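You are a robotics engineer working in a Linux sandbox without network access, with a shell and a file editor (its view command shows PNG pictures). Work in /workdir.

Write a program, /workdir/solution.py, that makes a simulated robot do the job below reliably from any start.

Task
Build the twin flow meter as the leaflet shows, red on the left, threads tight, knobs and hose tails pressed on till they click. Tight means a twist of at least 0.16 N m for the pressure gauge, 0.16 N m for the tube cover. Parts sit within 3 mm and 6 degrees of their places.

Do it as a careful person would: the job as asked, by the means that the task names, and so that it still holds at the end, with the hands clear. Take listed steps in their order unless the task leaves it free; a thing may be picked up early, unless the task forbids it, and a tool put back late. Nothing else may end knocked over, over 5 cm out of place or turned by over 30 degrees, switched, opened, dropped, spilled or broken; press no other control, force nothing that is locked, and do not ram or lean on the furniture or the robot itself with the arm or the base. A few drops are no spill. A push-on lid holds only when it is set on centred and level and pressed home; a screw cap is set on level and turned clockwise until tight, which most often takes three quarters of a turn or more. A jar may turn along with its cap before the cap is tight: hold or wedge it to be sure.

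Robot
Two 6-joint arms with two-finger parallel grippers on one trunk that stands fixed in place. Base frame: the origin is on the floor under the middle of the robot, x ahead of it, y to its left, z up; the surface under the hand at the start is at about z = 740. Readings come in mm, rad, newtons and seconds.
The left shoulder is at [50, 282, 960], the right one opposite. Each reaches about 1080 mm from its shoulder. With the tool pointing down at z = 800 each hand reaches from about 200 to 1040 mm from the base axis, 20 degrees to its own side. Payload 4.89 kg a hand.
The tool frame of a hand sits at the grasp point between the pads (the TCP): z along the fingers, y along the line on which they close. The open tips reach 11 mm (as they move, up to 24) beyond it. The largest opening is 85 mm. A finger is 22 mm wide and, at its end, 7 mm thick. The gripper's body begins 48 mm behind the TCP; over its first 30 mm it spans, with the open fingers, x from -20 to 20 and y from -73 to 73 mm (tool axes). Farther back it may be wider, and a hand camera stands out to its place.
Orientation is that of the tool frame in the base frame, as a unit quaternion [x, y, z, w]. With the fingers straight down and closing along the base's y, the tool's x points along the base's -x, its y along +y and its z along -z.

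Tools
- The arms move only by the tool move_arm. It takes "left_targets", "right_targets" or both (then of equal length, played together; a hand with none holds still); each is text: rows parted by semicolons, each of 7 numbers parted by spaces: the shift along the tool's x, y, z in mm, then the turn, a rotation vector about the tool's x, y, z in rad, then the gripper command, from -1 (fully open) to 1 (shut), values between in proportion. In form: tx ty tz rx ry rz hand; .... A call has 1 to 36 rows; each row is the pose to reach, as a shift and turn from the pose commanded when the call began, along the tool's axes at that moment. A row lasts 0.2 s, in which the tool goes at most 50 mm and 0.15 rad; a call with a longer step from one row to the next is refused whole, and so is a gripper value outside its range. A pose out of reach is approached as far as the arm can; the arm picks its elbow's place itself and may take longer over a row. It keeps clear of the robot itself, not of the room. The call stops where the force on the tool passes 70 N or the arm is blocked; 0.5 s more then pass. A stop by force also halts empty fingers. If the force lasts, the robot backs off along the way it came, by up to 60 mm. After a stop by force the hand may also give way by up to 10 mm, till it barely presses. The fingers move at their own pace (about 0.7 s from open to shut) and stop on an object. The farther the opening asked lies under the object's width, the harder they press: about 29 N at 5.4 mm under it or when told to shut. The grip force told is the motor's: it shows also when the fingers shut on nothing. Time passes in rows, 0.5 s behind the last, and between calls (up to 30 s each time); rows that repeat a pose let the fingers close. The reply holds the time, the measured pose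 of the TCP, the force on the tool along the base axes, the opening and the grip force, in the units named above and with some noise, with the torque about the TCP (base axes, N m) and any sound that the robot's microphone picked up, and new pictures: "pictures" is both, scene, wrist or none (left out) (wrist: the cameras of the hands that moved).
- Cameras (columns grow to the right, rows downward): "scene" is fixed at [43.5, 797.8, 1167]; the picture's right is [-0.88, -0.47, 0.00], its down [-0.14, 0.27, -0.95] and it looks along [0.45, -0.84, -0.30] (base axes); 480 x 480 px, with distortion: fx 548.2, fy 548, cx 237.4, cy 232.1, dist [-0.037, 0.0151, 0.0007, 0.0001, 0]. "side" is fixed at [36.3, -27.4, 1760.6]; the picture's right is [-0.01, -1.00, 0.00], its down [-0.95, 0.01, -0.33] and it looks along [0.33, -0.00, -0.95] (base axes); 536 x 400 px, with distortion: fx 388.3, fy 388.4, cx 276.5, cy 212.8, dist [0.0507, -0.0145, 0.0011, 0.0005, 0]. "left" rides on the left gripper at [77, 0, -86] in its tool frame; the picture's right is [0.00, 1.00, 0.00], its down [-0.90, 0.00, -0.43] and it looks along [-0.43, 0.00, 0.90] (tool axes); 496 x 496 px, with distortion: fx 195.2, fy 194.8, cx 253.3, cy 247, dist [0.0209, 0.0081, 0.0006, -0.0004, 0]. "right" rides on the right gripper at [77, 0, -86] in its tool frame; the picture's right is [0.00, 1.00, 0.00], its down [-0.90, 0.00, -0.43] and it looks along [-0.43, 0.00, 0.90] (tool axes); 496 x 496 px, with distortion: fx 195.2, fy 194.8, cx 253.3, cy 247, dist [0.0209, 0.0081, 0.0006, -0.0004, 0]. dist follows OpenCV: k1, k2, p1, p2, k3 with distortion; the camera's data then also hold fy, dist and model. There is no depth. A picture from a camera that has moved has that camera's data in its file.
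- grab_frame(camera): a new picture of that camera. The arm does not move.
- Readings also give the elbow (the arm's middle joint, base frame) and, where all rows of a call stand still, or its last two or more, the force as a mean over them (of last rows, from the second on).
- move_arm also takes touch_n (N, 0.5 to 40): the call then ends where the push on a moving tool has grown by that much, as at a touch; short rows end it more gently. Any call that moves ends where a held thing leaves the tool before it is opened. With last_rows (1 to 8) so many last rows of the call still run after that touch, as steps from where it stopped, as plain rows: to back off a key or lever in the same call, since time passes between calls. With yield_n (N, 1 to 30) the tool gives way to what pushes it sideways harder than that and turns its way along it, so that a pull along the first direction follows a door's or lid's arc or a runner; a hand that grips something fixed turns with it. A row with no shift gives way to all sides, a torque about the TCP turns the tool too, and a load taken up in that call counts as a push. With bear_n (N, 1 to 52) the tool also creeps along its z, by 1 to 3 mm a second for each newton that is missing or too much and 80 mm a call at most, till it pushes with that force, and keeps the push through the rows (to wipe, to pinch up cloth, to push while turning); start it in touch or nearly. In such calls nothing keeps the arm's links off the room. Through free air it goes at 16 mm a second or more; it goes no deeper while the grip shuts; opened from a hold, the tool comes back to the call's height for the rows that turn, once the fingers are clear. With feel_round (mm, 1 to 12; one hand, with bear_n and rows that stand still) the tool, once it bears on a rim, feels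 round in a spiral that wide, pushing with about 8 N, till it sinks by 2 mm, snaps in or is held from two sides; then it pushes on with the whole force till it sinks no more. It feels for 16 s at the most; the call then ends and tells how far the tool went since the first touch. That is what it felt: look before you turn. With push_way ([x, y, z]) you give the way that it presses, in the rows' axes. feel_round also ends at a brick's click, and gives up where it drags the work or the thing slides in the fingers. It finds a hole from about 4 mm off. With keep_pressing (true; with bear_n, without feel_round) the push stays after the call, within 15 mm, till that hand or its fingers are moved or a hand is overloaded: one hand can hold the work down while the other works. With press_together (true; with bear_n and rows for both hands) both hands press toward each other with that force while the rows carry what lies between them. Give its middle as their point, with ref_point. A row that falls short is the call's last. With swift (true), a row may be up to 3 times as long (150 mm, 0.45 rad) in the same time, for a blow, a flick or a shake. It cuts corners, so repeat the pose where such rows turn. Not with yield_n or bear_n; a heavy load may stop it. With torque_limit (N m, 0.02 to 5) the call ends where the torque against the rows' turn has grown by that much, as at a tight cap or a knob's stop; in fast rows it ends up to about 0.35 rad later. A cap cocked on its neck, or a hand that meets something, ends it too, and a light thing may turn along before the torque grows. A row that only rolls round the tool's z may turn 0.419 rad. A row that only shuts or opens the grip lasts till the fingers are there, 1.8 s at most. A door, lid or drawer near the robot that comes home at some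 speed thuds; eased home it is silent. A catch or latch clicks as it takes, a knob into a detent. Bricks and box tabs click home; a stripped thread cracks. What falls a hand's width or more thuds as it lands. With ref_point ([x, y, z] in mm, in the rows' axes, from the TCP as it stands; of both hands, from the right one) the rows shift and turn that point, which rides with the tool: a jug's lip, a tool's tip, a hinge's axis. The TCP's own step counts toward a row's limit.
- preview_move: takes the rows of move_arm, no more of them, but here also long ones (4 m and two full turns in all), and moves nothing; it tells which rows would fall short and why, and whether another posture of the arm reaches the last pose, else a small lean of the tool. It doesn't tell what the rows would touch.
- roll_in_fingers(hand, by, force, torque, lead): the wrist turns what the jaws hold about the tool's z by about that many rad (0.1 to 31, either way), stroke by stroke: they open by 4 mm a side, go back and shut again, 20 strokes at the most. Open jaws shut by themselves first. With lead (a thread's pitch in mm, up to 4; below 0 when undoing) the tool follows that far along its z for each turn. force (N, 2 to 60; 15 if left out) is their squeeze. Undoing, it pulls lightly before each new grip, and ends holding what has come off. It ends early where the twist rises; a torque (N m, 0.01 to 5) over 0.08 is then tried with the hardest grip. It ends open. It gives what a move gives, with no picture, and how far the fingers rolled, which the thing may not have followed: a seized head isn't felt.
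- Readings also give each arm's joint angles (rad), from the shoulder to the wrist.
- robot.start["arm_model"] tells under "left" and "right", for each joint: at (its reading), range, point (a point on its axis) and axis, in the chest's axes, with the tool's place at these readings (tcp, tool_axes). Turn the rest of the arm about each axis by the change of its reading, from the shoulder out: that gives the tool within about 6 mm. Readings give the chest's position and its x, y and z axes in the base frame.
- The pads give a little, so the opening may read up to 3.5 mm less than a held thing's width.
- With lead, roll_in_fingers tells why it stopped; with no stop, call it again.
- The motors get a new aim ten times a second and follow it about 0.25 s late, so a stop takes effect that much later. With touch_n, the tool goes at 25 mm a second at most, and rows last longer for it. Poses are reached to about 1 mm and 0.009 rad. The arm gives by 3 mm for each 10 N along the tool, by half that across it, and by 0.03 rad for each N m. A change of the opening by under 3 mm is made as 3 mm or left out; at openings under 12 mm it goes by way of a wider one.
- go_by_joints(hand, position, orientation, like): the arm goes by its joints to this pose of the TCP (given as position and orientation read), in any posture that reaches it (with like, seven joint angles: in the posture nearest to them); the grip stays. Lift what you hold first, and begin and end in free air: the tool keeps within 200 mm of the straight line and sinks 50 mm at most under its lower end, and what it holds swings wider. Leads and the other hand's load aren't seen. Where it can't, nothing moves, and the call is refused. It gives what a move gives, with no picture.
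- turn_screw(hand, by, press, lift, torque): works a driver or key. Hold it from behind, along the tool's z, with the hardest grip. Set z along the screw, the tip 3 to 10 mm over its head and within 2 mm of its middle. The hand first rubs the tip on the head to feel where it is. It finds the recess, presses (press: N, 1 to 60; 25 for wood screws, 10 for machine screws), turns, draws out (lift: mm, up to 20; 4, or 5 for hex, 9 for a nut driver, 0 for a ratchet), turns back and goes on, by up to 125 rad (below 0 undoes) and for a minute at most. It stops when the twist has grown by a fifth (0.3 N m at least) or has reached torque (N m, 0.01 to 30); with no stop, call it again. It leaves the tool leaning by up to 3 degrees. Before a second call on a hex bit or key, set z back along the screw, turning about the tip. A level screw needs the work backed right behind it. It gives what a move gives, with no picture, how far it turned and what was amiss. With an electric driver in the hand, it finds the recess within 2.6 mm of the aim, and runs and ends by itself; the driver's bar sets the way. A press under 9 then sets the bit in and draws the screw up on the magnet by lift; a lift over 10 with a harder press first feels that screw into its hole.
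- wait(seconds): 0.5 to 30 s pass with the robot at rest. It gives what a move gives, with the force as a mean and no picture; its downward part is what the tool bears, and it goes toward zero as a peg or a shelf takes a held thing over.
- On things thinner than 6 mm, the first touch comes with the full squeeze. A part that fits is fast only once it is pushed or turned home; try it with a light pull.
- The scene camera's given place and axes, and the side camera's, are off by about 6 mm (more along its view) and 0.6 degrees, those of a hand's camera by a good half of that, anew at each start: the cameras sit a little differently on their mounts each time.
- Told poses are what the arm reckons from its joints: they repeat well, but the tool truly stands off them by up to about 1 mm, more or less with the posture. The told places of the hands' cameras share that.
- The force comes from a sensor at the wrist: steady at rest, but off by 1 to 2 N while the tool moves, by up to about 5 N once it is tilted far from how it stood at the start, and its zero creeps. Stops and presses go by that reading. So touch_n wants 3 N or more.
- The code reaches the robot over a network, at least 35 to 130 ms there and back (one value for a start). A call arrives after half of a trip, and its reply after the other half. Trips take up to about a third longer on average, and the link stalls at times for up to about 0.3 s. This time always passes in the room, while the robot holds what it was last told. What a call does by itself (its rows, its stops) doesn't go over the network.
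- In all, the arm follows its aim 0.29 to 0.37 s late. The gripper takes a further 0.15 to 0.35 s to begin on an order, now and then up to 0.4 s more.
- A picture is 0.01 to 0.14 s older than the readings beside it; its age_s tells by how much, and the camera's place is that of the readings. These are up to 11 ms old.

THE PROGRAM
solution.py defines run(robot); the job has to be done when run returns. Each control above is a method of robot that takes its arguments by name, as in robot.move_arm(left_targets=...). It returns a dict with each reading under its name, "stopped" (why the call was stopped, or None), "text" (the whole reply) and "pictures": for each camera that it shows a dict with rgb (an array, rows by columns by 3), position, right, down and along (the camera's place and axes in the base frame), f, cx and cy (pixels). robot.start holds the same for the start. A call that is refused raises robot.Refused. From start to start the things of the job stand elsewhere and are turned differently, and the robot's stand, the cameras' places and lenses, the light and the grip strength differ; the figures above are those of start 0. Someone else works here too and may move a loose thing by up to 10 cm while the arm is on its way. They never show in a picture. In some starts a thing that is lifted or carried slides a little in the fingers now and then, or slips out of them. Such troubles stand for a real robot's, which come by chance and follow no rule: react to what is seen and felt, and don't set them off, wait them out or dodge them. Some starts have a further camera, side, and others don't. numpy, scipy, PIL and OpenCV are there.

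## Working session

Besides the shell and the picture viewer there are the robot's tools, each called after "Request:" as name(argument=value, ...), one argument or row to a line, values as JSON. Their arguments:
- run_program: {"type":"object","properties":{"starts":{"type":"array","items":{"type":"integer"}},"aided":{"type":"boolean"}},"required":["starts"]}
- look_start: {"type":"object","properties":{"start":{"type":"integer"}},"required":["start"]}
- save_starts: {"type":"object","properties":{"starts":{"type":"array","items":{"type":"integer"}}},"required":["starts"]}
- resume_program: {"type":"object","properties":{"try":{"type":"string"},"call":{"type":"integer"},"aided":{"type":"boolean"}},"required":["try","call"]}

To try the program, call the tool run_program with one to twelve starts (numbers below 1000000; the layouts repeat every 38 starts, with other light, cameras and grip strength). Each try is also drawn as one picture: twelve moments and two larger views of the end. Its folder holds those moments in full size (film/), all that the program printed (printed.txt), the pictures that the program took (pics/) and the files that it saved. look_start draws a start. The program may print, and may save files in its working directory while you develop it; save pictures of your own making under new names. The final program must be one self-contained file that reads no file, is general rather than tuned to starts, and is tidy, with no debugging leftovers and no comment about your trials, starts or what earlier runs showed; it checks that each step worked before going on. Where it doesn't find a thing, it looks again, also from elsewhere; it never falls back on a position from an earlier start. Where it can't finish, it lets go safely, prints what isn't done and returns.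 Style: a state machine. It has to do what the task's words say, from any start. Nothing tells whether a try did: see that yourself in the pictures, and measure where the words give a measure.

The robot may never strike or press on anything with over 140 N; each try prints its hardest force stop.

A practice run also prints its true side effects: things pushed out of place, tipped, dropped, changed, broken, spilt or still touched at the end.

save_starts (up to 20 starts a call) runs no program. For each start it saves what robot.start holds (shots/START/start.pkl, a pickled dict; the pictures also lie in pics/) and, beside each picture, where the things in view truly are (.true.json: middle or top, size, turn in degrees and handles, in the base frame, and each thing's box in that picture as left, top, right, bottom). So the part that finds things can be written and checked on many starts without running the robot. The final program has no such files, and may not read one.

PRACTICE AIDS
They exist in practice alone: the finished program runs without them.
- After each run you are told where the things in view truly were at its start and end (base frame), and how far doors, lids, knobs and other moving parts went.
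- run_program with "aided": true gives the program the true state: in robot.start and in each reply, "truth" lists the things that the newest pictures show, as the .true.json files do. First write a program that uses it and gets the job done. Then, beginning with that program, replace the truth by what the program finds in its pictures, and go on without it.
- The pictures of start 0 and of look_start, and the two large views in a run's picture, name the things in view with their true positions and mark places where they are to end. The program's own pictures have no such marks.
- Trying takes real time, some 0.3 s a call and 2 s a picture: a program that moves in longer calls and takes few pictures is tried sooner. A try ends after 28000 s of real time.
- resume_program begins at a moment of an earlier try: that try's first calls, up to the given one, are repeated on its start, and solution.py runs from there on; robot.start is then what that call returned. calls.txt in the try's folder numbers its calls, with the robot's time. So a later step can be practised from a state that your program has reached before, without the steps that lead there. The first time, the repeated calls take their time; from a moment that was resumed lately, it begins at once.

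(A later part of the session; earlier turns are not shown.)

```bash
cd /workdir; pkill -f t_choose; bash dev/try.sh; wc -l solution.py; cat dev/trace.py; cat src/h_job.py
```

```text
2140 dev/main.py
2215 solution.py


# ---- development tracer (not part of the final file)
import pickle as _pickle, time as _time, traceback as _tb
_NAMES={'pressure gauge':GAUGE,'tube cover':COVER,'red valve knob':RED_KNOB,'green valve knob':GREEN_KNOB,'flow tube':TUBE,'hose tail':TAIL,'sintered filter':FILTER,'red float':RED_FLOAT,'green float':GREEN_FLOAT}
def _r(v,n=1): return np.round(np.asarray(v,float),n).tolist()
def _pp(p): return p and (p.kind.name,p.foot.copy(),p.axis.copy(),float(p.quality))
def _snap(j,state):
    b=j.bench
    return dict(state=state,step=len(STEPS)-len(j.steps),hands={h.name:(h.mount.copy(),_pp(h.load)) for h in j.arms.hands},block=b and block_state(b.block),mat=b and tuple(b.mat),
        loose=b and [_pp(p) for p in b.loose],part=_pp(j.part),entered=j.progress.entered,fastened=j.progress.fastened)
class _Spy:
    def __init__(s,robot):
        s.robot=robot; s.start=robot.start; s.Refused=robot.Refused; s.log=open('log.txt','w',buffering=1); s.tape=open('tape.pkl','wb'); s.n=0; s.t=0; s.truth=[]; s.shots=0; s.state=None
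        s.keep('start',{},robot.start)
    def say(s,*a): print(*a,file=s.log)
    def keep(s,name,kw,r):
        r=dict(r); j=s.__dict__.get('job')
        if name=='grab_frame' and j: r['snap']=_snap(j,s.state)
        r['pictures']={k:dict(p,rgb=cv2.imencode('.png',p['rgb'][:376])[1]) for k,p in (r.get('pictures') or {}).items() if name!='start'}
        _pickle.dump((name,kw,r),s.tape); s.tape.flush()
    def __getattr__(s,name):
        def call(**kw):
            s.n+=1
            try: r=getattr(s.robot,name)(**kw)
            except s.Refused as e: s.say('    REFUSED',name,e); s.keep(name,kw,{'refused':str(e)}); raise
            s.keep(name,kw,r); s.t=r.get('time_s',s.t)
            if name=='grab_frame': s.truth=r.get('truth',[]); s.shots+=1
            if name=='preview_move' and 'fall short' in r['text']: s.say('    #%d preview:'%s.n,r['text'][r['text'].index('fall short')-15:][:200].replace('\n',' '))
            if name=='move_arm':
                o={k:v for k,v in kw.items() if 'targets' not in k and k not in('swift','push_way')}
                notes=[l[:110] for l in r['text'].splitlines() if l.startswith(('heard','stopped')) or 'went since' in l or 'out of reach' in l]
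                notes=[l.replace('the force on the tool changed by as much as was asked','touch').split('; the comm')[0] for l in notes]
                for h in ('left','right'):
                    if h+'_targets' in kw:
                        s.say('    #%d %.1f %s%d %s w%.1f F%s Tz%.2f'%(s.n,s.t,h[0],kw[h+'_targets'].count(';')+1,_r(r[h+'_position']),r[h+'_width'],_r(r[h+'_contact_force'],0),r[h+'_wrist_torque'][2]),o or '',*notes)
            return r
        return call
    def err(s,p):
        T=[t for t in s.truth if _NAMES.get(t['name']) is p.kind]
        if not T: return 'no truth'
        t=min(T,key=lambda t:norm(p.middle-t['centre'])); return 'err%s lean %.0f/%s'%(_r(p.middle-t['centre']),p.lean,t['tilt'])
def _wrap(obj,name,after):
    f=getattr(obj,name)
    def g(*a,**k):
        r=f(*a,**k); after(r,*a); return r
    setattr(obj,name,g)
def run(robot):
    global is_seated,sharpness
    spy=_Spy(robot); job=Job(spy); spy.job=job; say=spy.say; depth=[0]
    def traced(state,f):
        def g():
            if depth[0]: return f()
            say('%s %s #%d t%.0f pic%d %s'%(state.name,job.step if job.steps else '',spy.n,spy.t,spy.shots,job.hand.name if job.hand else '')); depth[0]=1; spy.state=state.name
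            try: return f()
            except Trouble as e: say('  TROUBLE',e); raise
            except Exception: say(_tb.format_exc()); raise
            finally: depth[0]=0
        return g
    def grasp(g): return g and '%s c%.0f tilt%.0f w%.0f+%.0f'%(g.purpose.name,g.cost,degrees_between(g.pose.axes[:,2],-UP),g.width,g.gap-g.width)
    _wrap(job,'map',lambda r:say('  block',_r(block_state(job.bench.block)),'found',[(p.kind.name,_r(p.middle-job.middle,0),round(p.lean),round(float(p.quality),2)) for p in job.bench.loose]))
    _wrap(job,'choose',lambda r:job.steps and say('  chose',job.hand.name,grasp(job.grasp),_r(job.part.middle-job.middle,0)))
    _wrap(job,'inspect',lambda r:say('  seen q%.2f'%job.part.quality,spy.err(job.part),grasp(job.grasp)))
    _wrap(job,'locate_block',lambda r,v:say('  block',_r(block_state(job.bench.block)[[0,1,3]]),'q%.2f'%fit_edges([v],block_outline,block_state(job.bench.block),(.01,)*4,(1.5,)).quality))
    _wrap(job,'locate_block',lambda r,v:job.hand.load and spy.state=='SEAT' and say('  load',spy.err(job.hand.load.carried_to(job.hand.pose))))
    old=sharpness
    def sharpness(part,view):
        r=old(part,view); say('  sharp %.3f'%r); return r
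    old2=is_seated
    def is_seated(step,block,view):
        r=old2(step,block,view); say('  seated',r,spy.err(step.part(step.home).carried_to(block))); return r
    for st in State:
        if st is not State.DONE: setattr(job,st.name.lower(),traced(st,getattr(job,st.name.lower())))
    if 'SETUP' in globals(): SETUP(job)
    job.run(); say('END t%.0f'%spy.t,'left to do',len(job.steps))
# --------------------------------------------------------------------------
# The job
# --------------------------------------------------------------------------

TABLE_HEIGHT = 740.0
OVERVIEWS = [(430, 0, 1050), (560, 0, 1050), (430, 150, 1000), (430, -150, 1000)]
SURVEYS = [((45, 195), (180, 60, -60, -180)), ((15, 105, 180), (130, 20, -90, -200)), ((70, 160), (220, 110, 0, -140))]
MOST_TROUBLES = 14       # for one step
MOST_MISSES = 4          # of a seat, before the part is put down and taken anew
EASY_GRASP = 70.0        # cost above which it may pay to clear the way first
TOUCH = 4.0
PRESSES = (26.0, 36.0)
TIGHT = 0.25             # N m
THREAD_LEAD = 0.21       # mm for each rad
LEAST_TURN = 14.0        # before which a thread cannot be home


class State(Enum):
    FIND_BLOCK = auto()
    SURVEY = auto()
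    CALIBRATE = auto()
    MAP = auto()
    CHOOSE = auto()
    INSPECT = auto()
    PICK = auto()
    HAND_OVER = auto()
    SET_DOWN = auto()
    SEAT = auto()
    PRESS = auto()
    SCREW = auto()
    RELEASE = auto()
    CHECK = auto()
    PUSH = auto()
    REGRASP = auto()
    RECOVER = auto()
    GIVE_UP = auto()
    FINISH = auto()
    DONE = auto()


AFTER_PICK = {Purpose.SEAT: State.SEAT, Purpose.PASS_ON: State.HAND_OVER, Purpose.MOVE: State.SET_DOWN}
AFTER_SEAT = {Fastening.PRESS: State.PRESS, Fastening.SCREW: State.SCREW,
              Fastening.STAND: State.RELEASE, Fastening.DROP: State.RELEASE}


class Offer(NamedTuple):
    cost: float
    part: Part
    hand: Hand


@dataclass
class Progress:
    """How the present step stands."""
    troubles: int = 0
    cleared: int = 0         # parts that were taken out of the way
    misses: int = 0          # of the seat, with the present grasp
    shunned: tuple = ()      # hands and orientations that failed
    barred: tuple = ()       # poses that were tried for putting a part down
    entered: bool = False
    fastened: bool = False
    clicks: int = 0
    turned: float = 0


class Job:
    """The state machine. Each state is the method of its name, which gives the next state or raises Trouble."""

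    def __init__(self, robot):
        self.arms = Arms(robot)
        self.steps = list(STEPS)
        self.progress = Progress()
        self.bench = self.middle = self.hand = self.part = self.grasp = None
        self.views, self.surveys, self.lost = [], 0, True

    @property
    def step(self):
        return self.steps[0]

    def run(self):
        state = State.FIND_BLOCK
        while state is not State.DONE:
            try:
                state = getattr(self, state.name.lower())()
            except Trouble as trouble:
                print(f"{state.name.lower()}: {trouble}")
                state = self.after_trouble(state, trouble)
        print("Not done: " + ", ".join(map(str, self.steps)) if self.steps else "The flow meter is built.")

    def after_trouble(self, state, trouble):
        self.progress.troubles += 1
        self.lost |= isinstance(trouble, Lost)
        if state in (State.INSPECT, State.PICK) and self.grasp:
            self.shun(self.hand, self.grasp)
        if state is State.FINISH:
            return State.DONE
        if self.progress.troubles <= MOST_TROUBLES:
            return State.RECOVER
        return State.GIVE_UP if self.progress.troubles <= 2 * MOST_TROUBLES else State.FINISH

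    # ---- getting about

    def floor(self):
        return self.bench.transit_floor() if self.bench else TABLE_HEIGHT + MAT_HEIGHT + TALLEST_NEIGHBOUR + 20

    def send(self, goals, gap=None):
        self.arms.travel({hand: self.arms.route(hand, goal, self.floor(), gap) for hand, goal in goals.items()})

    def look_with_both(self, place):
        hands = sorted(self.arms.hands, key=lambda hand: hand.pose.place[1] * hand.side)
        self.send({hand: Pose(place + 150 * hand.side * LEFT, downward()) for hand in hands},
                  None if self.carrier() else FULLY_OPEN)
        return [self.arms.look(hand) for hand in hands]

    def carrier(self):
        return next((hand for hand in self.arms.hands if hand.load), None)

    def parks(self, idle, place):
        """Where an idle hand may wait while the other one works at a place: out to the side, or far ahead."""
        aside = np.array([self.middle[0] + 130, 600 * idle.side, 1000])
        ahead = np.array([min(self.middle[0] + 290, 620), 246 * idle.side, 1074])
        near_base = norm((place * idle.mirror - ARM_BASE)[:2]) < 340
        return [aside] * (not near_base) + [ahead] * bool(near_base or norm((place - ahead)[:2]) > 280)

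    def make_way(self, hand, place):
        idle = self.arms.other(hand)
        parks = self.parks(idle, place)
        if all(norm(park - idle.pose.place) > 20 for park in parks):
            if all(norm(park - parks[0]) > 0 for park in self.parks(idle, hand.pose.place)):
                between = np.array([self.middle[0], 60 * hand.side, max(hand.pose.place[2], self.floor() + 40)])
                self.send({hand: hand.rolled(between, hand.pose.axes[:, 2], hand.roll(hand.pose))})
            self.send({idle: Pose(parks[0], downward())})

    def bring(self, goal, gap=None):
        """Brings the working hand to a pose: straight if that is close by, else over the top of everything."""
        hand = self.hand
        if norm(goal.place - hand.pose.place) < 15 and angle_between(goal.axes, hand.pose.axes) < 0.3:
            self.arms.glide(hand, goal, gap)
        else:
            self.make_way(hand, goal.place)
            self.send({hand: goal}, gap)

    def reachable(self, hand, *poses):
        """Whether the robot says that the hand can get to the first pose and on to the others."""
        path = self.arms.route(hand, poses[0], self.floor()) + [(pose, hand.gap) for pose in poses[1:]]
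        return not self.arms.falls_short(hand, path)

    def rise(self, hand, distance=25):
        self.arms.glide(hand, hand.pose.shifted(UP * distance), step=12)

    def withdraw(self, hand):
        """Takes a hand slowly out from between things: an empty one backward first, and then straight up."""
        backed = hand.pose.backed(40)
        if not hand.load and hand.reaches(backed.shifted(UP * 60)) and backed.place[2] < self.floor() + 200:
            self.arms.glide(hand, backed, step=12)
        if (lift := self.floor() + hand.hang(hand.pose.axes) - hand.pose.place[2]) > 0:
            self.rise(hand, lift)

    # ---- getting to know the bench

    def find_block(self):
        height = self.bench.block.place[2] if self.bench else TABLE_HEIGHT + MAT_HEIGHT + BLOCK_HEIGHT
        for place in OVERVIEWS:
            self.views = self.look_with_both(np.array(place, float))
            fits = [search_block(view, height) for view in self.views]
            if self.bench:
                fits += [refit_block(view, block_state(self.bench.block)) for view in self.views]
            fit = max(fits, key=lambda fit: fit.quality)
            if fit.quality > 0.55:
                if self.bench:
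                    self.bench.block = block_pose(np.array([*fit.state[:2], height, fit.state[3]]))
                else:
                    self.middle = np.array([*fit.state[:2], height])
                return self.carry_on() if self.carrier() or self.progress.entered else State.SURVEY
        raise Trouble("the block is not to be seen")

    def survey(self):
        xs, ys = SURVEYS[self.surveys % len(SURVEYS)]
        self.surveys += 1
        for row, x in enumerate(xs):
            for y in ys[::(-1) ** row]:
                place = self.middle + (x, y, 160)
                if all(hand.reaches(Pose(place + 150 * hand.side * LEFT, downward())) for hand in self.arms.hands):
                    self.views += self.look_with_both(place)
        return State.MAP if self.bench else State.CALIBRATE

    def calibrate(self):
        """Each hand looks at the block from two sides and touches its top, which fixes its camera's place."""
        states = []
        for hand in self.arms.hands:
            self.hand, pair = hand, []
            for degrees in (180 - 150 * hand.side, 180):
                self.bring(Pose(self.middle + (-10, 0, 105), downward(degrees)))
                pair.append(self.arms.look(hand))
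            self.views += pair
            views = [view for view in self.views if view.hand is hand]
            fit = calibrate(hand, views, guess_mount(hand, pair, self.middle[2]), 10)
            if fit.quality < 0.7:
                raise Trouble("the views of the block disagree")
            above = Pose(block_pose(fit.state).to_base((*FLAT_SPOT, tip_length(0) + 18)), downward())
            self.arms.glide(hand, above, gap=0, step=20)
            if not self.arms.glide(hand, above.shifted(-UP * 34), step=4, touch_n=TOUCH):
                raise Trouble("the block's top was not felt")
            fit.state[2] = hand.pose.place[2] - tip_length(0)
            self.rise(hand)
            states.append(calibrate(hand, views, fit.state, 0.01).state)
        if norm(states[0] - states[1]) > 4.5:
            raise Trouble("the hands disagree on the block's place")
        block = block_pose(np.mean(states, axis=0))
        self.bench = Bench(block, find_mat(self.views, block))
        self.middle = self.bench.mat.to_base((-40, 0, BLOCK_HEIGHT))
        return State.MAP

    def map(self):
        self.bench.find_parts(self.views, [step.kind for step in self.steps])
        self.bench.map_clutter(self.views)
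        self.lost = False
        return State.CHOOSE

    def locate_block(self, view):
        """Brings the block's pose up to date from a close view."""
        start, height = block_state(self.bench.block), self.bench.block.place[2]
        fit = fit_edges([view], block_outline, start, (3, 3, 0.01, 2), (5, 3, 2, 1.5))
        if fit.quality < 0.7:
            starts = start + lattice((-8, 0, 8), (-8, 0, 8), [0]).reshape(-1, 3) @ np.eye(3, 4)
< truncated lines 303-429 >
...  self.arms.glide(hand, pose, step=5, touch_n=TOUCH)
            short = norm(hand.pose.place - pose.place)
            if short < 2.5:
                return
            if short > 12 or grasp.purpose is not Purpose.MOVE:
                break
            standoff = short + 6
        raise Trouble("the fingers met something on the way in")

    def pick(self):
        hand, grasp = self.hand, self.grasp
        self.reach_in(grasp)
        self.close_on(grasp.part, grasp.width)
        self.bench.loose.remove(self.part)
        self.rise(hand, 30)
        if not self.holds(hand):
            raise Lost(f"the {self.part.kind.name} slipped away")
        self.progress.shunned = ()
        if self.part.kind is not self.step.kind:
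            self.progress.cleared += 1
            return State.SET_DOWN
        return AFTER_PICK[grasp.purpose]

    def hand_over(self):
        """Holds the part out with its top toward the other hand, which takes it from that end."""
        giver, taker = self.hand, self.arms.other(self.hand)
        down, toward = unit(-giver.side * LEFT - UP), unit(-giver.side * LEFT + UP)
        meeting = np.array([np.clip(self.middle[0] + 60, 420, 500), 0, self.floor() + 60])
        self.send({giver: Pose(meeting, frame(toward, down) @ frame(giver.load.axis, UP).T)})
        if not self.holds(giver):
            raise Lost(f"the {giver.load.kind.name} slipped away")
        part, kind = giver.load.carried_to(giver.pose), giver.load.kind
        for tips in np.arange(kind.end_grip, kind.length - 5, 0.5):
            width = 2 * kind.radii(np.arange(tips, kind.length)).max()
            pose = Pose(part.at(tips + tip_length(width)), frame(-part.axis, -AHEAD))
            points = np.vstack([pose.to_base(hand_points(round(gap))) for gap in (width, width + 14)])
            if hand_distance(giver.pose, giver.width, points).min() > 2:
                break
        else:
            return State.SET_DOWN
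        self.hand = taker
        self.send({taker: pose.backed(90)}, width + 14)
        self.arms.glide(taker, pose.backed(kind.length - tips + 6), step=25)
        if self.arms.glide(taker, pose, step=4, touch_n=TOUCH):
            if norm(taker.pose.place - pose.place) > 3.5:
                raise Trouble("the hands met on the way in")
            self.arms.glide(taker, taker.pose.backed(1))
        self.close_on(part, width)
        self.arms.grip(giver, giver.width + 12)
        giver.load = None
        self.arms.glide(giver, giver.pose.backed(70), step=20)
        return State.SEAT

    def hover(self, targets, clearance):
        """Brings the load to some way above the best target that the arm can get to."""
        hand, barred = self.hand, list(self.progress.barred)
        for pose in ranked_placements(self.bench, hand, targets):
            if any(norm(pose.place - other.place) < 80 and angle_between(pose.axes, other.axes) < 0.2 for other in barred):
                continue
            self.make_way(hand, pose.place)
            if self.reachable(hand, pose.shifted(UP * clearance), pose):
                self.bring(pose.shifted(UP * clearance))
                if not self.holds(hand):
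                    raise Lost(f"the {hand.load.kind.name} slipped away")
                return pose
            barred.append(pose)
        raise Trouble(f"found no way to put the {hand.load.kind.name} down")

    def set_down(self):
        """Puts the load on a free spot of the mat, from where it can be taken in a better way."""
        hand = self.hand
        pose = self.hover(free_spots(self.bench, hand, self.part.middle), TALLEST_NEIGHBOUR)
        self.progress.barred += (pose,)
        if self.arms.glide(hand, pose.shifted(UP * 10), step=5, touch_n=2 * TOUCH):
            raise Trouble("the hand met something on the way down")
        self.arms.glide(hand, pose.shifted(-UP * 5), step=3, touch_n=TOUCH)
        self.bench.loose.append(hand.load.carried_to(pose))
        self.let_go(hand)
        return State.CHOOSE

    def let_go(self, hand):
        self.arms.grip(hand, hand.width + 12)
        hand.load = None
        self.rise(hand, 35)

    # ---- mounting a part

    def hover_over(self, x, y, lowest, height):
        foot = self.bench.block.to_base((x, y, lowest))
        self.hover([(0, foot, frame(UP, heading(degrees))) for degrees in range(0, 360, 15)], height - lowest)

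    def foot_height(self):
        return self.bench.block.to_local(self.hand.pose.to_base(self.hand.load.foot))[2]

    def off_seat(self, hand):
        """How far to the side of the step's seat a hand holds the foot of its load."""
        return math.dist(self.bench.block.to_local(hand.pose.to_base(hand.load.foot))[:2], (self.step.x, self.step.y))

    def note_entry(self):
        self.progress.entered, self.progress.turned = True, 0
        self.progress.fastened = self.step.fastening in (Fastening.STAND, Fastening.DROP)
        self.bench.mounted.append(self.step.part(self.step.home))

    def note_absence(self):
        self.progress.entered = self.progress.fastened = False
        self.bench.mounted.pop()
        return Lost(f"the {self.step} is not in its seat")

    def move_foot(self, point, **options):
        """Stands the load upright with its foot at a point of the block's frame."""
        hand = self.hand
        axes = turn(np.cross(hand.pose.axes @ hand.load.axis, UP)) @ hand.pose.axes
        return self.arms.glide(hand, Pose(self.bench.block.to_base(point) - axes @ hand.load.foot, axes), **options)

    def sound(self):
        """Stands the load on the block's top for a moment, which tells how far it sticks out."""
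        hand = self.hand
        self.hover_over(*FLAT_SPOT, 0, 15)
        if not self.move_foot((*FLAT_SPOT, -12), step=3, touch_n=TOUCH):
            self.progress.misses = MOST_MISSES
            raise Trouble("the block's top was not felt")
        hand.load.foot = hand.load.foot - self.foot_height() * hand.pose.axes[2]

    def seat(self):
        """Lowers the load into its seat, feeling round for the way in if it lands on the rim."""
        hand, step, progress = self.hand, self.step, self.progress
        if progress.misses or (step.kind is COVER and self.grasp.purpose is Purpose.PASS_ON):
            self.sound()
        self.hover_over(step.x, step.y, step.entered, step.approach)
        progress.misses += 1
        self.locate_block(self.arms.look(hand))
        progress.clicks = self.arms.clicks
        if step.approach > step.rim + 20:
            self.move_foot((step.x, step.y, step.approach - 5))
            self.move_foot((step.x, step.y, step.rim + 10), step=5, touch_n=TOUCH)
            self.locate_block(self.arms.look(hand))
        aim = np.array([step.x, step.y, 0]) + 1.3 * (progress.misses > 2) * heading(140 * progress.misses)
        self.move_foot(aim + UP * max(step.rim + 5, self.foot_height() - 5))
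        depth, halfway = step.entered - 3 * (step.fastening is not Fastening.DROP), (step.rim + step.entered) / 2
        self.move_foot(aim + UP * depth, step=2.5, touch_n=TOUCH)
        if halfway < self.foot_height() < step.rim + 4 and step.rim < 50:
            self.move_foot(aim + UP * depth, step=2, touch_n=2 * TOUCH)
            if self.foot_height() > halfway:
                self.arms.play({hand: [(hand.pose, 0)] * 2}, bear_n=8, feel_round=4, push_way=list(-hand.pose.axes[2]))
        if not self.holds(hand):
            raise Lost(f"the {step} slipped away")
        if self.foot_height() > halfway:
            raise Trouble(f"the {step} did not go in")
        self.note_entry()
        if step.fastening is Fastening.SCREW and (self.off_seat(hand) > 2 or degrees_between(hand.pose.axes[:, 2], -UP) > 3):
            return State.RELEASE
        return AFTER_SEAT[step.fastening]

    def press(self):
        for force in PRESSES:
            if self.arms.clicks == self.progress.clicks:
                self.arms.glide(self.hand, self.hand.pose.shifted(-UP * 28), step=2, touch_n=force)
        self.progress.fastened = self.arms.clicks > self.progress.clicks
        return State.RELEASE

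    def feel_top(self):
        """Touches the step's part with shut fingers; gives how far it stands above its home."""
        hand, step = self.hand, self.step
        home = hand.rolled(self.bench.block.to_base((step.x, step.y, step.home + step.kind.length + tip_length(0))), -UP, 0)
        self.bring(home.backed(25), 0)
        if not self.arms.glide(hand, home.shifted(-UP * 5), step=3, touch_n=TOUCH):
            raise self.note_absence()
        return hand.pose.place[2] - home.place[2]

    def push(self):
        """Pushes on the top of a part that has given no click. If it gives none again, it must be home already."""
        hand, clicks = self.hand, self.arms.clicks
        proud = self.feel_top()
        self.arms.glide(hand, hand.pose.shifted(-UP * 28), step=2, touch_n=PRESSES[-1])
        self.progress.fastened = self.arms.clicks > clicks or proud < 1.5
        self.rise(hand, 35)
        return State.CHECK

    def over_thread(self):
        """The step's part where its thread has it, the pose that holds it with the wrist wound back, and its width."""
        step, kind = self.step, self.step.kind
        part = step.part(max(step.entered - THREAD_LEAD * self.progress.turned, step.home)).carried_to(self.bench.block)
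        width = 2 * kind.radii(np.arange(kind.end_grip, kind.length)).max()
        place = part.at(kind.end_grip + tip_length(width))
        return part, self.hand.rolled(place, -UP, (ROLL_LIMIT - 0.05) * self.hand.side), width

    def regrasp(self):
        """Brings the open fingers down round a part that stands in its thread."""
        _, pose, width = self.over_thread()
        self.bring(pose.backed(self.step.kind.length - self.step.kind.end_grip + 12), width + 12)
        if self.arms.glide(self.hand, pose, step=5, touch_n=TOUCH):
            raise Trouble("the fingers met something on the way in")
        return State.SCREW

    def screw(self):
        """One stroke of the wrist; where the twist rises, it goes on in small steps till the part is tight."""
        hand, progress = self.hand, self.progress
        if progress.turned > 3 * LEAST_TURN:
            progress.turned = LEAST_TURN
            raise Trouble(f"the {self.step} does not get tight")
        part, pose, width = self.over_thread()
        if hand.gap == 0:
            self.arms.grip(hand, hand.width + 10)
        self.arms.swing(hand, pose, hand.gap)
        rest_force, rest_twist = hand.force, hand.torque[2]
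        self.close_on(part, width)
        progress.turned += hand.turn_in_store()
        resisted = self.arms.twist(hand, hand.turn_in_store(), THREAD_LEAD, torque_limit=0.1)
        while resisted and not (strained := norm((hand.force - rest_force)[:2]) > 9) and hand.turn_in_store() > 0.1:
            if (twist := hand.torque[2] - rest_twist) >= TIGHT:
                progress.turned -= hand.turn_in_store()
                if progress.turned < LEAST_TURN:
                    self.arms.twist(hand, -min(1.5, 2 * ROLL_LIMIT - hand.turn_in_store()))
                    raise Trouble(f"the {self.step} jams in its thread")
                progress.fastened = True
                return State.RELEASE
            self.arms.twist(hand, 0.05 if twist > 0.15 else 0.1)
        progress.turned -= hand.turn_in_store()
        return State.RELEASE if resisted and strained else State.SCREW

    def release(self):
        self.let_go(self.hand)
        return State.CHECK

    def look_at_seat(self, roll):
        """A view from aslant, or from straight above if the part is dropped into a bore."""
        hand, step = self.hand, self.step
        seat = self.bench.block.to_base((step.x, step.y, max(step.entered + step.kind.length, 62) + 40))
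        pose = hand.rolled(seat, -UP, roll)
        if step.fastening is Fastening.DROP:
            pose = pose.shifted(-CAMERA_PLACE[0] * pose.axes[:, 0])
        if norm((hand.pose.place - seat)[:2]) > 100:
            self.bring(pose, FULLY_OPEN)
        else:
            self.arms.swing(hand, pose, FULLY_OPEN)
        view = self.arms.look(hand)
        self.locate_block(view)
        return view

    def check(self):
        """Looks whether the part is in its seat and home. If in doubt, it looks from a second side, or feels."""
        step, progress = self.step, self.progress
        first = np.clip(self.hand.roll(self.hand.pose), -2, 2)
        for roll in (first, first - math.copysign(1.8, first)):
            view = self.look_at_seat(roll)
            if is_seated(step, self.bench.block, view):
                break
        else:
            if step.fastening is not Fastening.STAND or self.feel_top() > 3:
                raise self.note_absence()
            self.rise(self.hand)
        if not progress.fastened:
            progress.troubles += 1
            if progress.troubles > MOST_TROUBLES:
                return State.GIVE_UP
            return State.PUSH if step.fastening is Fastening.PRESS else State.REGRASP
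        self.steps.pop(0)
        self.progress = Progress()
        return State.CHOOSE

    # ---- trouble, and the end

    def carry_on(self):
        """The state that follows from where the step's part is: in its seat, in a hand or on the bench."""
        if self.progress.entered:
            return State.CHECK
        if not self.carrier():
            return State.CHOOSE
        self.hand = self.carrier()
        load = self.hand.load
        fits = load.kind is self.step.kind and degrees_between(load.axis, -UP) < load.kind.most_lean + 1
        return State.SEAT if fits and self.progress.misses < MOST_MISSES else State.SET_DOWN

    def recover(self):
        """Opens fingers that hold nothing or a seated part, gets the working hand clear, and goes on.

        A part that has slipped away above its seat is looked for there first.
        """
        self.arms.wait(1)
        for hand in self.arms.hands:
            if self.progress.entered or not self.holds(hand):
                if hand.load and hand.load.kind is self.step.kind and not self.progress.entered and self.off_seat(hand) < 40:
                    self.note_entry()
                hand.load = None
                if hand.gap == 0:
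                    self.arms.grip(hand, hand.width + 12)
        if self.hand:
            self.withdraw(self.hand)
        return State.FIND_BLOCK if self.lost else self.carry_on()

    def give_up(self):
        """Leaves a held part in its seat or on the mat."""
        self.recover()
        if self.carrier():
            self.hand = self.carrier()
            self.set_down()
        return State.FINISH

    def finish(self):
        """Takes both hands away."""
        for hand in self.arms.hands if self.middle is not None else ():
            self.send({hand: Pose(np.array([self.middle[0] + 130, 450 * hand.side, 1020]), downward())})
        return State.DONE


def run(robot):
    Job(robot).run()
```

Request:
run_program(
  starts=[324,325,326,327,328,329,330,331,332],
)

```text
start 324: the program ran to its end; ended at 769 s after 548 calls; force stops 0; side effects: none; picture: runs/028_start324/film.png
truly, at the start (base frame, mm): sintered filter middle [279.0, 80.0, 749.0], turned -13.0 degrees; flow tube middle [498.0, 160.0, 792.0], turned -90.0 degrees; red float middle [415.0, -85.0, 759.0], turned -81.0 degrees; flow tube middle [498.0, -60.0, 792.0], turned -90.0 degrees; green float middle [278.0, 252.0, 749.0], turned -123.0 degrees; pressure gauge middle [487.0, -5.0, 771.0], turned -179.0 degrees; tube cover middle [377.0, 268.0, 764.0], turned 98.0 degrees; red valve knob middle [340.0, -98.0, 759.0], turned -97.0 degrees; hose tail middle [496.0, 201.0, 758.0], turned 152.0 degrees; tube cover middle [490.0, -125.0, 801.0], turned -90.0 degrees; green valve knob middle [319.0, 199.0, 759.0], turned 7.0 degrees; hose tail middle [411.0, -168.0, 754.0], turned -14.0 degrees; room light switch middle [736.0, 370.0, 1148.0], turned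 to 8.0 degrees (shut -8.0, open 8.0); torch leaflet middle [642.0, 485.0, 873.0], turned -90.0 degrees; light wall switch middle [736.0, 170.0, 1148.0], turned to 8.0 degrees (shut -8.0, open 8.0); wire drive leaflet middle [642.0, -385.0, 873.0], turned -90.0 degrees
truly, at the end (base frame, mm): flow tube middle [394.0, -16.0, 828.0], turned -121.0 degrees; red float middle [393.0, 114.0, 817.0], turned -51.0 degrees; flow tube middle [394.0, 115.0, 828.0], turned -75.0 degrees; green float middle [395.0, -15.0, 817.0], turned -137.0 degrees; pressure gauge middle [390.0, 50.0, 827.0], turned -157.0 degrees; tube cover middle [394.0, -16.0, 838.0], turned 101.0 degrees; red valve knob middle [342.0, 95.0, 803.0], turned -83.0 degrees; hose tail middle [342.0, -38.0, 811.0], turned 115.0 degrees; tube cover middle [394.0, 116.0, 838.0], turned -51.0 degrees; green valve knob middle [342.0, 5.0, 803.0], turned -23.0 degrees; hose tail middle [342.0, 138.0, 811.0], turned -133.0 degrees; retaining knob middle [373.0, -407.0, 836.0], turned -90.0 degrees; wire liner middle [490.0, 380.0, 794.0], turned -90.0 degrees; torch leaflet middle [642.0, 485.0, 873.0], turned -90.0 degrees; burnt drive roll middle [373.0, -407.0, 815.0], turned -90.0 degrees; wire drive leaflet middle [642.0, -385.0, 873.0], turned -90.0 degrees
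truly, parts that move: room light switch turns from -8 (shut) to 8 (open) degrees: 8 at the start, 8 to 8 on the way, 8 at the end; light wall switch turns from -8 (shut) to 8 (open) degrees: 8 at the start, 8 to 8 on the way, 8 at the end
pick: the fingers did not shut on the hose tail
The flow meter is built.

start 325: the program ran to its end; ended at 650 s after 477 calls; force stops 0; side effects: none; picture: runs/028_start325/film.png
truly, at the start (base frame, mm): sintered filter middle [274.0, -205.0, 749.0], turned 176.0 degrees; flow tube middle [498.0, 10.0, 792.0], turned -90.0 degrees; red float middle [412.0, -244.0, 759.0], turned -133.0 degrees; flow tube middle [498.0, -210.0, 792.0], turned -90.0 degrees; green float middle [296.0, -33.0, 759.0], turned -18.0 degrees; pressure gauge middle [319.0, 56.0, 771.0], turned -165.0 degrees; tube cover middle [490.0, 75.0, 801.0], turned -90.0 degrees; red valve knob middle [337.0, -264.0, 759.0], turned -90.0 degrees; hose tail middle [392.0, 64.0, 758.0], turned 117.0 degrees; tube cover middle [490.0, -275.0, 801.0], turned -90.0 degrees; green valve knob middle [322.0, 120.0, 755.0], turned -126.0 degrees; hose tail middle [475.0, -138.0, 758.0], turned 8.0 degrees; light wall switch middle [736.0, 20.0, 1148.0], turned to 8.0 degrees (shut -8.0, open 8.0); wire drive leaflet middle [642.0, -535.0, 873.0], turned -90.0 degrees; room light switch middle [736.0, 220.0, 1148.0], turned to 8.0 degrees (shut -8.0, open 8.0); flow meter leaflet middle [642.0, -100.0, 873.0], turned -90.0 degrees
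truly, at the end (base frame, mm): sintered filter middle [390.0, -99.0, 795.0], turned 170.0 degrees; flow tube middle [393.0, -33.0, 828.0], turned -83.0 degrees; red float middle [392.0, -33.0, 817.0], turned -115.0 degrees; flow tube middle [393.0, -166.0, 828.0], turned -74.0 degrees; green float middle [393.0, -165.0, 817.0], turned -43.0 degrees; pressure gauge middle [390.0, -100.0, 827.0], turned -172.0 degrees; tube cover middle [393.0, -166.0, 838.0], turned -111.0 degrees; red valve knob middle [342.0, -55.0, 803.0], turned -105.0 degrees; hose tail middle [342.0, -12.0, 811.0], turned -121.0 degrees; tube cover middle [394.0, -34.0, 838.0], turned -52.0 degrees; green valve knob middle [341.0, -145.0, 803.0], turned -117.0 degrees; hose tail middle [341.0, -188.0, 811.0], turned -147.0 degrees; retaining knob middle [373.0, -473.0, 836.0], turned -90.0 degrees; torch neck middle [450.0, 450.0, 805.0], turned -90.0 degrees; rusty drive roll middle [373.0, -473.0, 815.0], turned -90.0 degrees; neck sleeve middle [495.0, 510.0, 784.0], turned -90.0 degrees
truly, parts that move: light wall switch turns from -8 (shut) to 8 (open) degrees: 8 at the start, 8 to 8 on the way, 8 at the end; room light switch turns from -8 (shut) to 8 (open) degrees: 8 at the start, 8 to 8 on the way, 8 at the end
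seat: the part slipped out of the fingers
The flow meter is built.

start 326: the program ran to its end; ended at 674 s after 512 calls; force stops 0; side effects: none; picture: runs/028_start326/film.png
truly, at the start (base frame, mm): sintered filter middle [453.0, -109.0, 759.0], turned -159.0 degrees; flow tube middle [448.0, 60.0, 792.0], turned -90.0 degrees; red float middle [245.0, -160.0, 759.0], turned 23.0 degrees; flow tube middle [448.0, -160.0, 792.0], turned -90.0 degrees; green float middle [224.0, 161.0, 749.0], turned -35.0 degrees; pressure gauge middle [333.0, 143.0, 771.0], turned 128.0 degrees; tube cover middle [440.0, 125.0, 801.0], turned -90.0 degrees; red valve knob middle [222.0, -279.0, 754.0], turned -1.0 degrees; hose tail middle [404.0, 21.0, 758.0], turned -94.0 degrees; tube cover middle [300.0, -241.0, 768.0], turned 121.0 degrees; green valve knob middle [254.0, 108.0, 759.0], turned 65.0 degrees; hose tail middle [352.0, -219.0, 758.0], turned -149.0 degrees; light wall switch middle [686.0, 70.0, 1148.0], turned to 8.0 degrees (shut -8.0, open 8.0); wire drive leaflet middle [592.0, -485.0, 873.0], turned -90.0 degrees; flow meter leaflet middle [592.0, -50.0, 873.0], turned -90.0 degrees; push-on nozzle middle [430.0, 210.0, 780.0], turned -90.0 degrees
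truly, at the end (base frame, mm): sintered filter middle [340.0, -50.0, 795.0], turned -131.0 degrees; flow tube middle [343.0, 16.0, 828.0], turned -105.0 degrees; red float middle [342.0, 17.0, 817.0], turned 47.0 degrees; flow tube middle [343.0, -116.0, 828.0], turned -75.0 degrees; green float middle [343.0, -117.0, 817.0], turned -68.0 degrees; pressure gauge middle [340.0, -50.0, 827.0], turned 123.0 degrees; tube cover middle [344.0, 16.0, 838.0], turned -95.0 degrees; red valve knob middle [292.0, -5.0, 803.0], turned 47.0 degrees; hose tail middle [292.0, 38.0, 811.0], turned 120.0 degrees; tube cover middle [343.0, -116.0, 838.0], turned -87.0 degrees; green valve knob middle [292.0, -95.0, 803.0], turned 47.0 degrees; hose tail middle [291.0, -138.0, 811.0], turned -83.0 degrees; retaining knob middle [323.0, -423.0, 836.0], turned -90.0 degrees; retaining knob middle [323.0, -507.0, 836.0], turned -90.0 degrees; rusty drive roll middle [323.0, -423.0, 815.0], turned -90.0 degrees; wire drive leaflet middle [592.0, -485.0, 873.0], turned -90.0 degrees
truly, parts that move: light wall switch turns from -8 (shut) to 8 (open) degrees: 8 at the start, 8 to 8 on the way, 8 at the end
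inspect: the hose tail is not where it was
The flow meter is built.

start 327: the program ran to its end; ended at 585 s after 424 calls; force stops 0; side effects: none; picture: runs/028_start327/film.png
truly, at the start (base frame, mm): sintered filter middle [296.0, -133.0, 759.0], turned 130.0 degrees; flow tube middle [448.0, 110.0, 792.0], turned -90.0 degrees; red float middle [221.0, 10.0, 745.0], turned 89.0 degrees; flow tube middle [448.0, -110.0, 792.0], turned -90.0 degrees; green float middle [222.0, -88.0, 749.0], turned 161.0 degrees; pressure gauge middle [435.0, -24.0, 771.0], turned 10.0 degrees; tube cover middle [440.0, 175.0, 801.0], turned -90.0 degrees; red valve knob middle [240.0, -158.0, 759.0], turned -60.0 degrees; hose tail middle [380.0, 143.0, 775.0], turned -90.0 degrees; tube cover middle [440.0, -175.0, 801.0], turned -90.0 degrees; green valve knob middle [248.0, 220.0, 754.0], turned -64.0 degrees; hose tail middle [346.0, -147.0, 758.0], turned -128.0 degrees; light wall switch middle [686.0, 120.0, 1148.0], turned to 8.0 degrees (shut -8.0, open 8.0); room light switch middle [686.0, 320.0, 1148.0], turned to 8.0 degrees (shut -8.0, open 8.0); flow meter leaflet middle [592.0, 0.0, 873.0], turned -90.0 degrees; retaining knob middle [323.0, -373.0, 836.0], turned -90.0 degrees
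truly, at the end (base frame, mm): flow tube middle [344.0, -66.0, 828.0], turned -120.0 degrees; red float middle [344.0, 67.0, 817.0], turned 44.0 degrees; flow tube middle [344.0, 66.0, 828.0], turned -76.0 degrees; green float middle [345.0, -65.0, 817.0], turned 165.0 degrees; pressure gauge middle [340.0, 0.0, 827.0], turned 35.0 degrees; tube cover middle [344.0, -66.0, 838.0], turned -107.0 degrees; red valve knob middle [292.0, 45.0, 803.0], turned 0.0 degrees; hose tail middle [292.0, 88.0, 811.0], turned -106.0 degrees; tube cover middle [344.0, 66.0, 838.0], turned -52.0 degrees; green valve knob middle [292.0, -45.0, 803.0], turned -84.0 degrees; hose tail middle [292.0, -88.0, 811.0], turned 105.0 degrees; retaining knob middle [323.0, -457.0, 836.0], turned -90.0 degrees; retaining knob middle [323.0, -373.0, 836.0], turned -90.0 degrees; torch leaflet middle [592.0, 435.0, 873.0], turned -90.0 degrees; wire drive leaflet middle [592.0, -435.0, 873.0], turned -90.0 degrees; burnt drive roll middle [323.0, -457.0, 815.0], turned -90.0 degrees
truly, parts that move: light wall switch turns from -8 (shut) to 8 (open) degrees: 8 at the start, 8 to 8 on the way, 8 at the end; room light switch turns from -8 (shut) to 8 (open) degrees: 8 at the start, 8 to 8 on the way, 8 at the end
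The flow meter is built.

start 328: the program ran to its end; ended at 591 s after 541 calls; force stops 0; side effects: fm knob purge on the floor; picture: runs/028_start328/film.png
truly, at the start (base frame, mm): sintered filter middle [221.0, -59.0, 749.0], turned 33.0 degrees; flow tube middle [448.0, 60.0, 792.0], turned -90.0 degrees; red float middle [410.0, -115.0, 759.0], turned -19.0 degrees; flow tube middle [448.0, -160.0, 792.0], turned -90.0 degrees; green float middle [314.0, 91.0, 759.0], turned 97.0 degrees; pressure gauge middle [445.0, -50.0, 775.0], turned -90.0 degrees; tube cover middle [249.0, 194.0, 769.0], turned -79.0 degrees; red valve knob middle [225.0, -199.0, 754.0], turned 152.0 degrees; hose tail middle [420.0, 110.0, 758.0], turned -35.0 degrees; tube cover middle [440.0, -225.0, 801.0], turned -90.0 degrees; green valve knob middle [224.0, 114.0, 754.0], turned -80.0 degrees; hose tail middle [321.0, -215.0, 758.0], turned 0.0 degrees; light wall switch middle [686.0, 70.0, 1148.0], turned to 8.0 degrees (shut -8.0, open 8.0); wire drive leaflet middle [592.0, -485.0, 873.0], turned -90.0 degrees; retaining knob middle [323.0, -423.0, 836.0], turned -90.0 degrees; flow meter leaflet middle [592.0, -50.0, 873.0], turned -90.0 degrees
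truly, at the end (base frame, mm): sintered filter middle [221.0, -59.0, 749.0], turned 33.0 degrees; flow tube middle [448.0, 60.0, 792.0], turned -90.0 degrees; red float middle [410.0, -115.0, 759.0], turned -19.0 degrees; flow tube middle [448.0, -160.0, 792.0], turned -90.0 degrees; green float middle [314.0, 91.0, 759.0], turned 97.0 degrees; pressure gauge middle [445.0, -50.0, 775.0], turned -90.0 degrees; tube cover middle [249.0, 194.0, 769.0], turned -79.0 degrees; red valve knob middle [292.0, -5.0, 803.0], turned -144.0 degrees; hose tail middle [420.0, 110.0, 758.0], turned -35.0 degrees; tube cover middle [440.0, -225.0, 801.0], turned -90.0 degrees; green valve knob middle [341.0, 148.0, 13.0], turned -28.0 degrees; hose tail middle [321.0, -215.0, 758.0], turned 0.0 degrees; retaining knob middle [323.0, -423.0, 836.0], turned -90.0 degrees; retaining knob middle [323.0, -507.0, 836.0], turned -90.0 degrees; wire drive leaflet middle [592.0, -485.0, 873.0], turned -90.0 degrees; rusty drive roll middle [323.0, -423.0, 815.0], turned -90.0 degrees
truly, parts that move: light wall switch turns from -8 (shut) to 8 (open) degrees: 8 at the start, 8 to 8 on the way, 8 at the end
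pick: the part slipped out of the fingers
choose: found no green knob that can be taken
choose: found no green knob that can be taken
choose: found no green knob that can be taken
choose: found no green knob that can be taken
choose: found no green knob that can be taken
choose: found no green knob that can be taken
choose: found no green knob that can be taken
choose: found no green knob that can be taken
choose: found no green knob that can be taken
choose: found no green knob that can be taken
choose: found no green knob that can be taken
choose: found no green knob that can be taken
choose: found no green knob that can be taken
choose: found no green knob that can be taken
Not done: right green knob, left hose tail, right hose tail, filter, gauge, left flow tube, right flow tube, left red float, right green float, left tube cover, right tube cover

start 329: the program ran to its end; ended at 661 s after 448 calls; force stops 0; side effects: none; picture: runs/028_start329/film.png
truly, at the start (base frame, mm): sintered filter middle [268.0, -146.0, 749.0], turned -94.0 degrees; flow tube middle [498.0, 110.0, 792.0], turned -90.0 degrees; red float middle [298.0, -214.0, 745.0], turned -174.0 degrees; flow tube middle [498.0, -110.0, 792.0], turned -90.0 degrees; green float middle [385.0, 130.0, 759.0], turned 74.0 degrees; pressure gauge middle [495.0, 0.0, 775.0], turned -90.0 degrees; tube cover middle [490.0, 175.0, 801.0], turned -90.0 degrees; red valve knob middle [383.0, -160.0, 759.0], turned -99.0 degrees; hose tail middle [430.0, 143.0, 775.0], turned -90.0 degrees; tube cover middle [458.0, -190.0, 768.0], turned 174.0 degrees; green valve knob middle [368.0, 199.0, 759.0], turned 78.0 degrees; hose tail middle [466.0, -61.0, 758.0], turned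 -57.0 degrees; retaining knob middle [373.0, -373.0, 836.0], turned -90.0 degrees; wire liner middle [490.0, 330.0, 794.0], turned -90.0 degrees; push-on nozzle middle [480.0, 260.0, 780.0], turned -90.0 degrees; rusty drive roll middle [373.0, -373.0, 815.0], turned -90.0 degrees
truly, at the end (base frame, mm): flow tube middle [395.0, -66.0, 828.0], turned -105.0 degrees; red float middle [394.0, 67.0, 817.0], turned 100.0 degrees; flow tube middle [394.0, 67.0, 828.0], turned -75.0 degrees; green float middle [396.0, -66.0, 817.0], turned 62.0 degrees; pressure gauge middle [391.0, 0.0, 827.0], turned -79.0 degrees; tube cover middle [395.0, 66.0, 838.0], turned -95.0 degrees; red valve knob middle [343.0, 45.0, 803.0], turned -22.0 degrees; hose tail middle [342.0, 88.0, 811.0], turned -105.0 degrees; tube cover middle [395.0, -66.0, 838.0], turned -128.0 degrees; green valve knob middle [343.0, -45.0, 803.0], turned 48.0 degrees; hose tail middle [343.0, -88.0, 811.0], turned 117.0 degrees; retaining knob middle [373.0, -457.0, 836.0], turned -90.0 degrees; retaining knob middle [373.0, -373.0, 836.0], turned -90.0 degrees; torch leaflet middle [642.0, 435.0, 873.0], turned -90.0 degrees; wire drive leaflet middle [642.0, -435.0, 873.0], turned -90.0 degrees; burnt drive roll middle [373.0, -457.0, 815.0], turned -90.0 degrees
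The flow meter is built.

start 330: the program ran to its end; ended at 575 s after 417 calls; force stops 0; side effects: none; picture: runs/028_start330/film.png
truly, at the start (base frame, mm): sintered filter middle [355.0, 107.0, 759.0], turned 140.0 degrees; flow tube middle [448.0, 60.0, 792.0], turned -90.0 degrees; red float middle [242.0, -130.0, 759.0], turned -34.0 degrees; flow tube middle [448.0, -160.0, 792.0], turned -90.0 degrees; green float middle [439.0, 3.0, 759.0], turned -97.0 degrees; pressure gauge middle [445.0, -50.0, 775.0], turned -90.0 degrees; tube cover middle [440.0, 125.0, 801.0], turned -90.0 degrees; red valve knob middle [387.0, -251.0, 759.0], turned -175.0 degrees; hose tail middle [291.0, 134.0, 758.0], turned 6.0 degrees; tube cover middle [440.0, -225.0, 801.0], turned -90.0 degrees; green valve knob middle [223.0, 138.0, 754.0], turned 52.0 degrees; hose tail middle [349.0, -195.0, 758.0], turned 174.0 degrees; wire liner middle [440.0, 280.0, 794.0], turned -90.0 degrees; torch leaflet middle [592.0, 385.0, 873.0], turned -90.0 degrees; push-on nozzle middle [430.0, 210.0, 780.0], turned -90.0 degrees; flow meter leaflet middle [592.0, -50.0, 873.0], turned -90.0 degrees
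truly, at the end (base frame, mm): sintered filter middle [338.0, -50.0, 795.0], turned 116.0 degrees; flow tube middle [344.0, 16.0, 828.0], turned -105.0 degrees; red float middle [344.0, 17.0, 817.0], turned -43.0 degrees; flow tube middle [343.0, -116.0, 828.0], turned -75.0 degrees; green float middle [343.0, -115.0, 817.0], turned -67.0 degrees; pressure gauge middle [339.0, -50.0, 827.0], turned -81.0 degrees; tube cover middle [343.0, -116.0, 838.0], turned -111.0 degrees; red valve knob middle [291.0, -5.0, 803.0], turned -134.0 degrees; hose tail middle [291.0, 38.0, 811.0], turned 120.0 degrees; tube cover middle [343.0, 16.0, 838.0], turned -51.0 degrees; green valve knob middle [291.0, -95.0, 803.0], turned 43.0 degrees; hose tail middle [291.0, -138.0, 811.0], turned -137.0 degrees; retaining knob middle [323.0, -423.0, 836.0], turned -90.0 degrees; retaining knob middle [323.0, -507.0, 836.0], turned -90.0 degrees; rusty drive roll middle [323.0, -423.0, 815.0], turned -90.0 degrees; wire drive leaflet middle [592.0, -485.0, 873.0], turned -90.0 degrees
The flow meter is built.

start 331: the program ran to its end; ended at 793 s after 559 calls; force stops 0; side effects: none; picture: runs/028_start331/film.png
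truly, at the start (base frame, mm): sintered filter middle [229.0, -64.0, 749.0], turned 114.0 degrees; flow tube middle [448.0, 60.0, 792.0], turned -90.0 degrees; red float middle [228.0, -219.0, 749.0], turned 91.0 degrees; flow tube middle [448.0, -160.0, 792.0], turned -90.0 degrees; green float middle [311.0, 169.0, 745.0], turned -178.0 degrees; pressure gauge middle [445.0, -50.0, 775.0], turned -90.0 degrees; tube cover middle [238.0, 187.0, 768.0], turned 67.0 degrees; red valve knob middle [226.0, -166.0, 755.0], turned -146.0 degrees; hose tail middle [443.0, 17.0, 758.0], turned 154.0 degrees; tube cover middle [293.0, -245.0, 769.0], turned 13.0 degrees; green valve knob middle [259.0, 124.0, 759.0], turned -101.0 degrees; hose tail middle [423.0, -210.0, 759.0], turned 145.0 degrees; light wall switch middle [686.0, 70.0, 1148.0], turned to 8.0 degrees (shut -8.0, open 8.0); wire drive leaflet middle [592.0, -485.0, 873.0], turned -90.0 degrees; flow meter leaflet middle [592.0, -50.0, 873.0], turned -90.0 degrees; push-on nozzle middle [430.0, 210.0, 780.0], turned -90.0 degrees
truly, at the end (base frame, mm): sintered filter middle [341.0, -50.0, 795.0], turned 116.0 degrees; flow tube middle [345.0, -115.0, 828.0], turned -105.0 degrees; red float middle [344.0, 15.0, 817.0], turned 128.0 degrees; flow tube middle [344.0, 16.0, 828.0], turned -60.0 degrees; green float middle [345.0, -114.0, 817.0], turned 149.0 degrees; pressure gauge middle [340.0, -50.0, 827.0], turned -80.0 degrees; tube cover middle [344.0, 16.0, 838.0], turned -79.0 degrees; red valve knob middle [292.0, -5.0, 803.0], turned -119.0 degrees; hose tail middle [292.0, 38.0, 811.0], turned 120.0 degrees; tube cover middle [345.0, -116.0, 838.0], turned -65.0 degrees; green valve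 knob middle [293.0, -95.0, 803.0], turned -116.0 degrees; hose tail middle [293.0, -138.0, 811.0], turned -135.0 degrees; retaining knob middle [323.0, -423.0, 836.0], turned -90.0 degrees; retaining knob middle [323.0, -507.0, 836.0], turned -90.0 degrees; wire drive leaflet middle [592.0, -485.0, 873.0], turned -90.0 degrees; rusty drive roll middle [323.0, -423.0, 815.0], turned -90.0 degrees
truly, parts that move: light wall switch turns from -8 (shut) to 8 (open) degrees: 8 at the start, 8 to 8 on the way, 8 at the end
The flow meter is built.

start 332: the program ran to its end; ended at 643 s after 454 calls; force stops 0; side effects: none; picture: runs/028_start332/film.png
truly, at the start (base frame, mm): sintered filter middle [474.0, -92.0, 759.0], turned -79.0 degrees; flow tube middle [498.0, 160.0, 792.0], turned -90.0 degrees; red float middle [282.0, -169.0, 749.0], turned 168.0 degrees; flow tube middle [498.0, -60.0, 792.0], turned -90.0 degrees; green float middle [491.0, 115.0, 759.0], turned 128.0 degrees; pressure gauge middle [495.0, 50.0, 775.0], turned -90.0 degrees; tube cover middle [490.0, 225.0, 801.0], turned -90.0 degrees; red valve knob middle [334.0, -105.0, 759.0], turned -77.0 degrees; hose tail middle [432.0, 307.0, 758.0], turned 17.0 degrees; tube cover middle [411.0, -138.0, 769.0], turned 102.0 degrees; green valve knob middle [276.0, 231.0, 755.0], turned 76.0 degrees; hose tail middle [481.0, -12.0, 758.0], turned 26.0 degrees; light wall switch middle [736.0, 170.0, 1148.0], turned to 8.0 degrees (shut -8.0, open 8.0); room light switch middle [736.0, 370.0, 1148.0], turned to 8.0 degrees (shut -8.0, open 8.0); push-on nozzle middle [480.0, 310.0, 780.0], turned -90.0 degrees; wire liner middle [490.0, 380.0, 794.0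], turned -90.0 degrees
truly, at the end (base frame, mm): sintered filter middle [390.0, 49.0, 795.0], turned -60.0 degrees; flow tube middle [393.0, -16.0, 828.0], turned -121.0 degrees; red float middle [395.0, 115.0, 817.0], turned 168.0 degrees; flow tube middle [395.0, 116.0, 828.0], turned -76.0 degrees; green float middle [394.0, -17.0, 817.0], turned 150.0 degrees; pressure gauge middle [390.0, 50.0, 827.0], turned -81.0 degrees; tube cover middle [395.0, 116.0, 838.0], turned -96.0 degrees; red valve knob middle [343.0, 95.0, 803.0], turned -77.0 degrees; hose tail middle [343.0, 138.0, 811.0], turned 119.0 degrees; tube cover middle [394.0, -16.0, 838.0], turned -96.0 degrees; green valve knob middle [342.0, 5.0, 803.0], turned 10.0 degrees; hose tail middle [341.0, -38.0, 811.0], turned -122.0 degrees; retaining knob middle [373.0, -407.0, 836.0], turned -90.0 degrees; wire liner middle [490.0, 380.0, 794.0], turned -90.0 degrees; torch leaflet middle [642.0, 485.0, 873.0], turned -90.0 degrees; burnt drive roll middle [373.0, -407.0, 815.0], turned -90.0 degrees
truly, parts that move: light wall switch turns from -8 (shut) to 8 (open) degrees: 8 at the start, 8 to 8 on the way, 8 at the end; room light switch turns from -8 (shut) to 8 (open) degrees: 8 at the start, 8 to 8 on the way, 8 at the end
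The flow meter is built.
```

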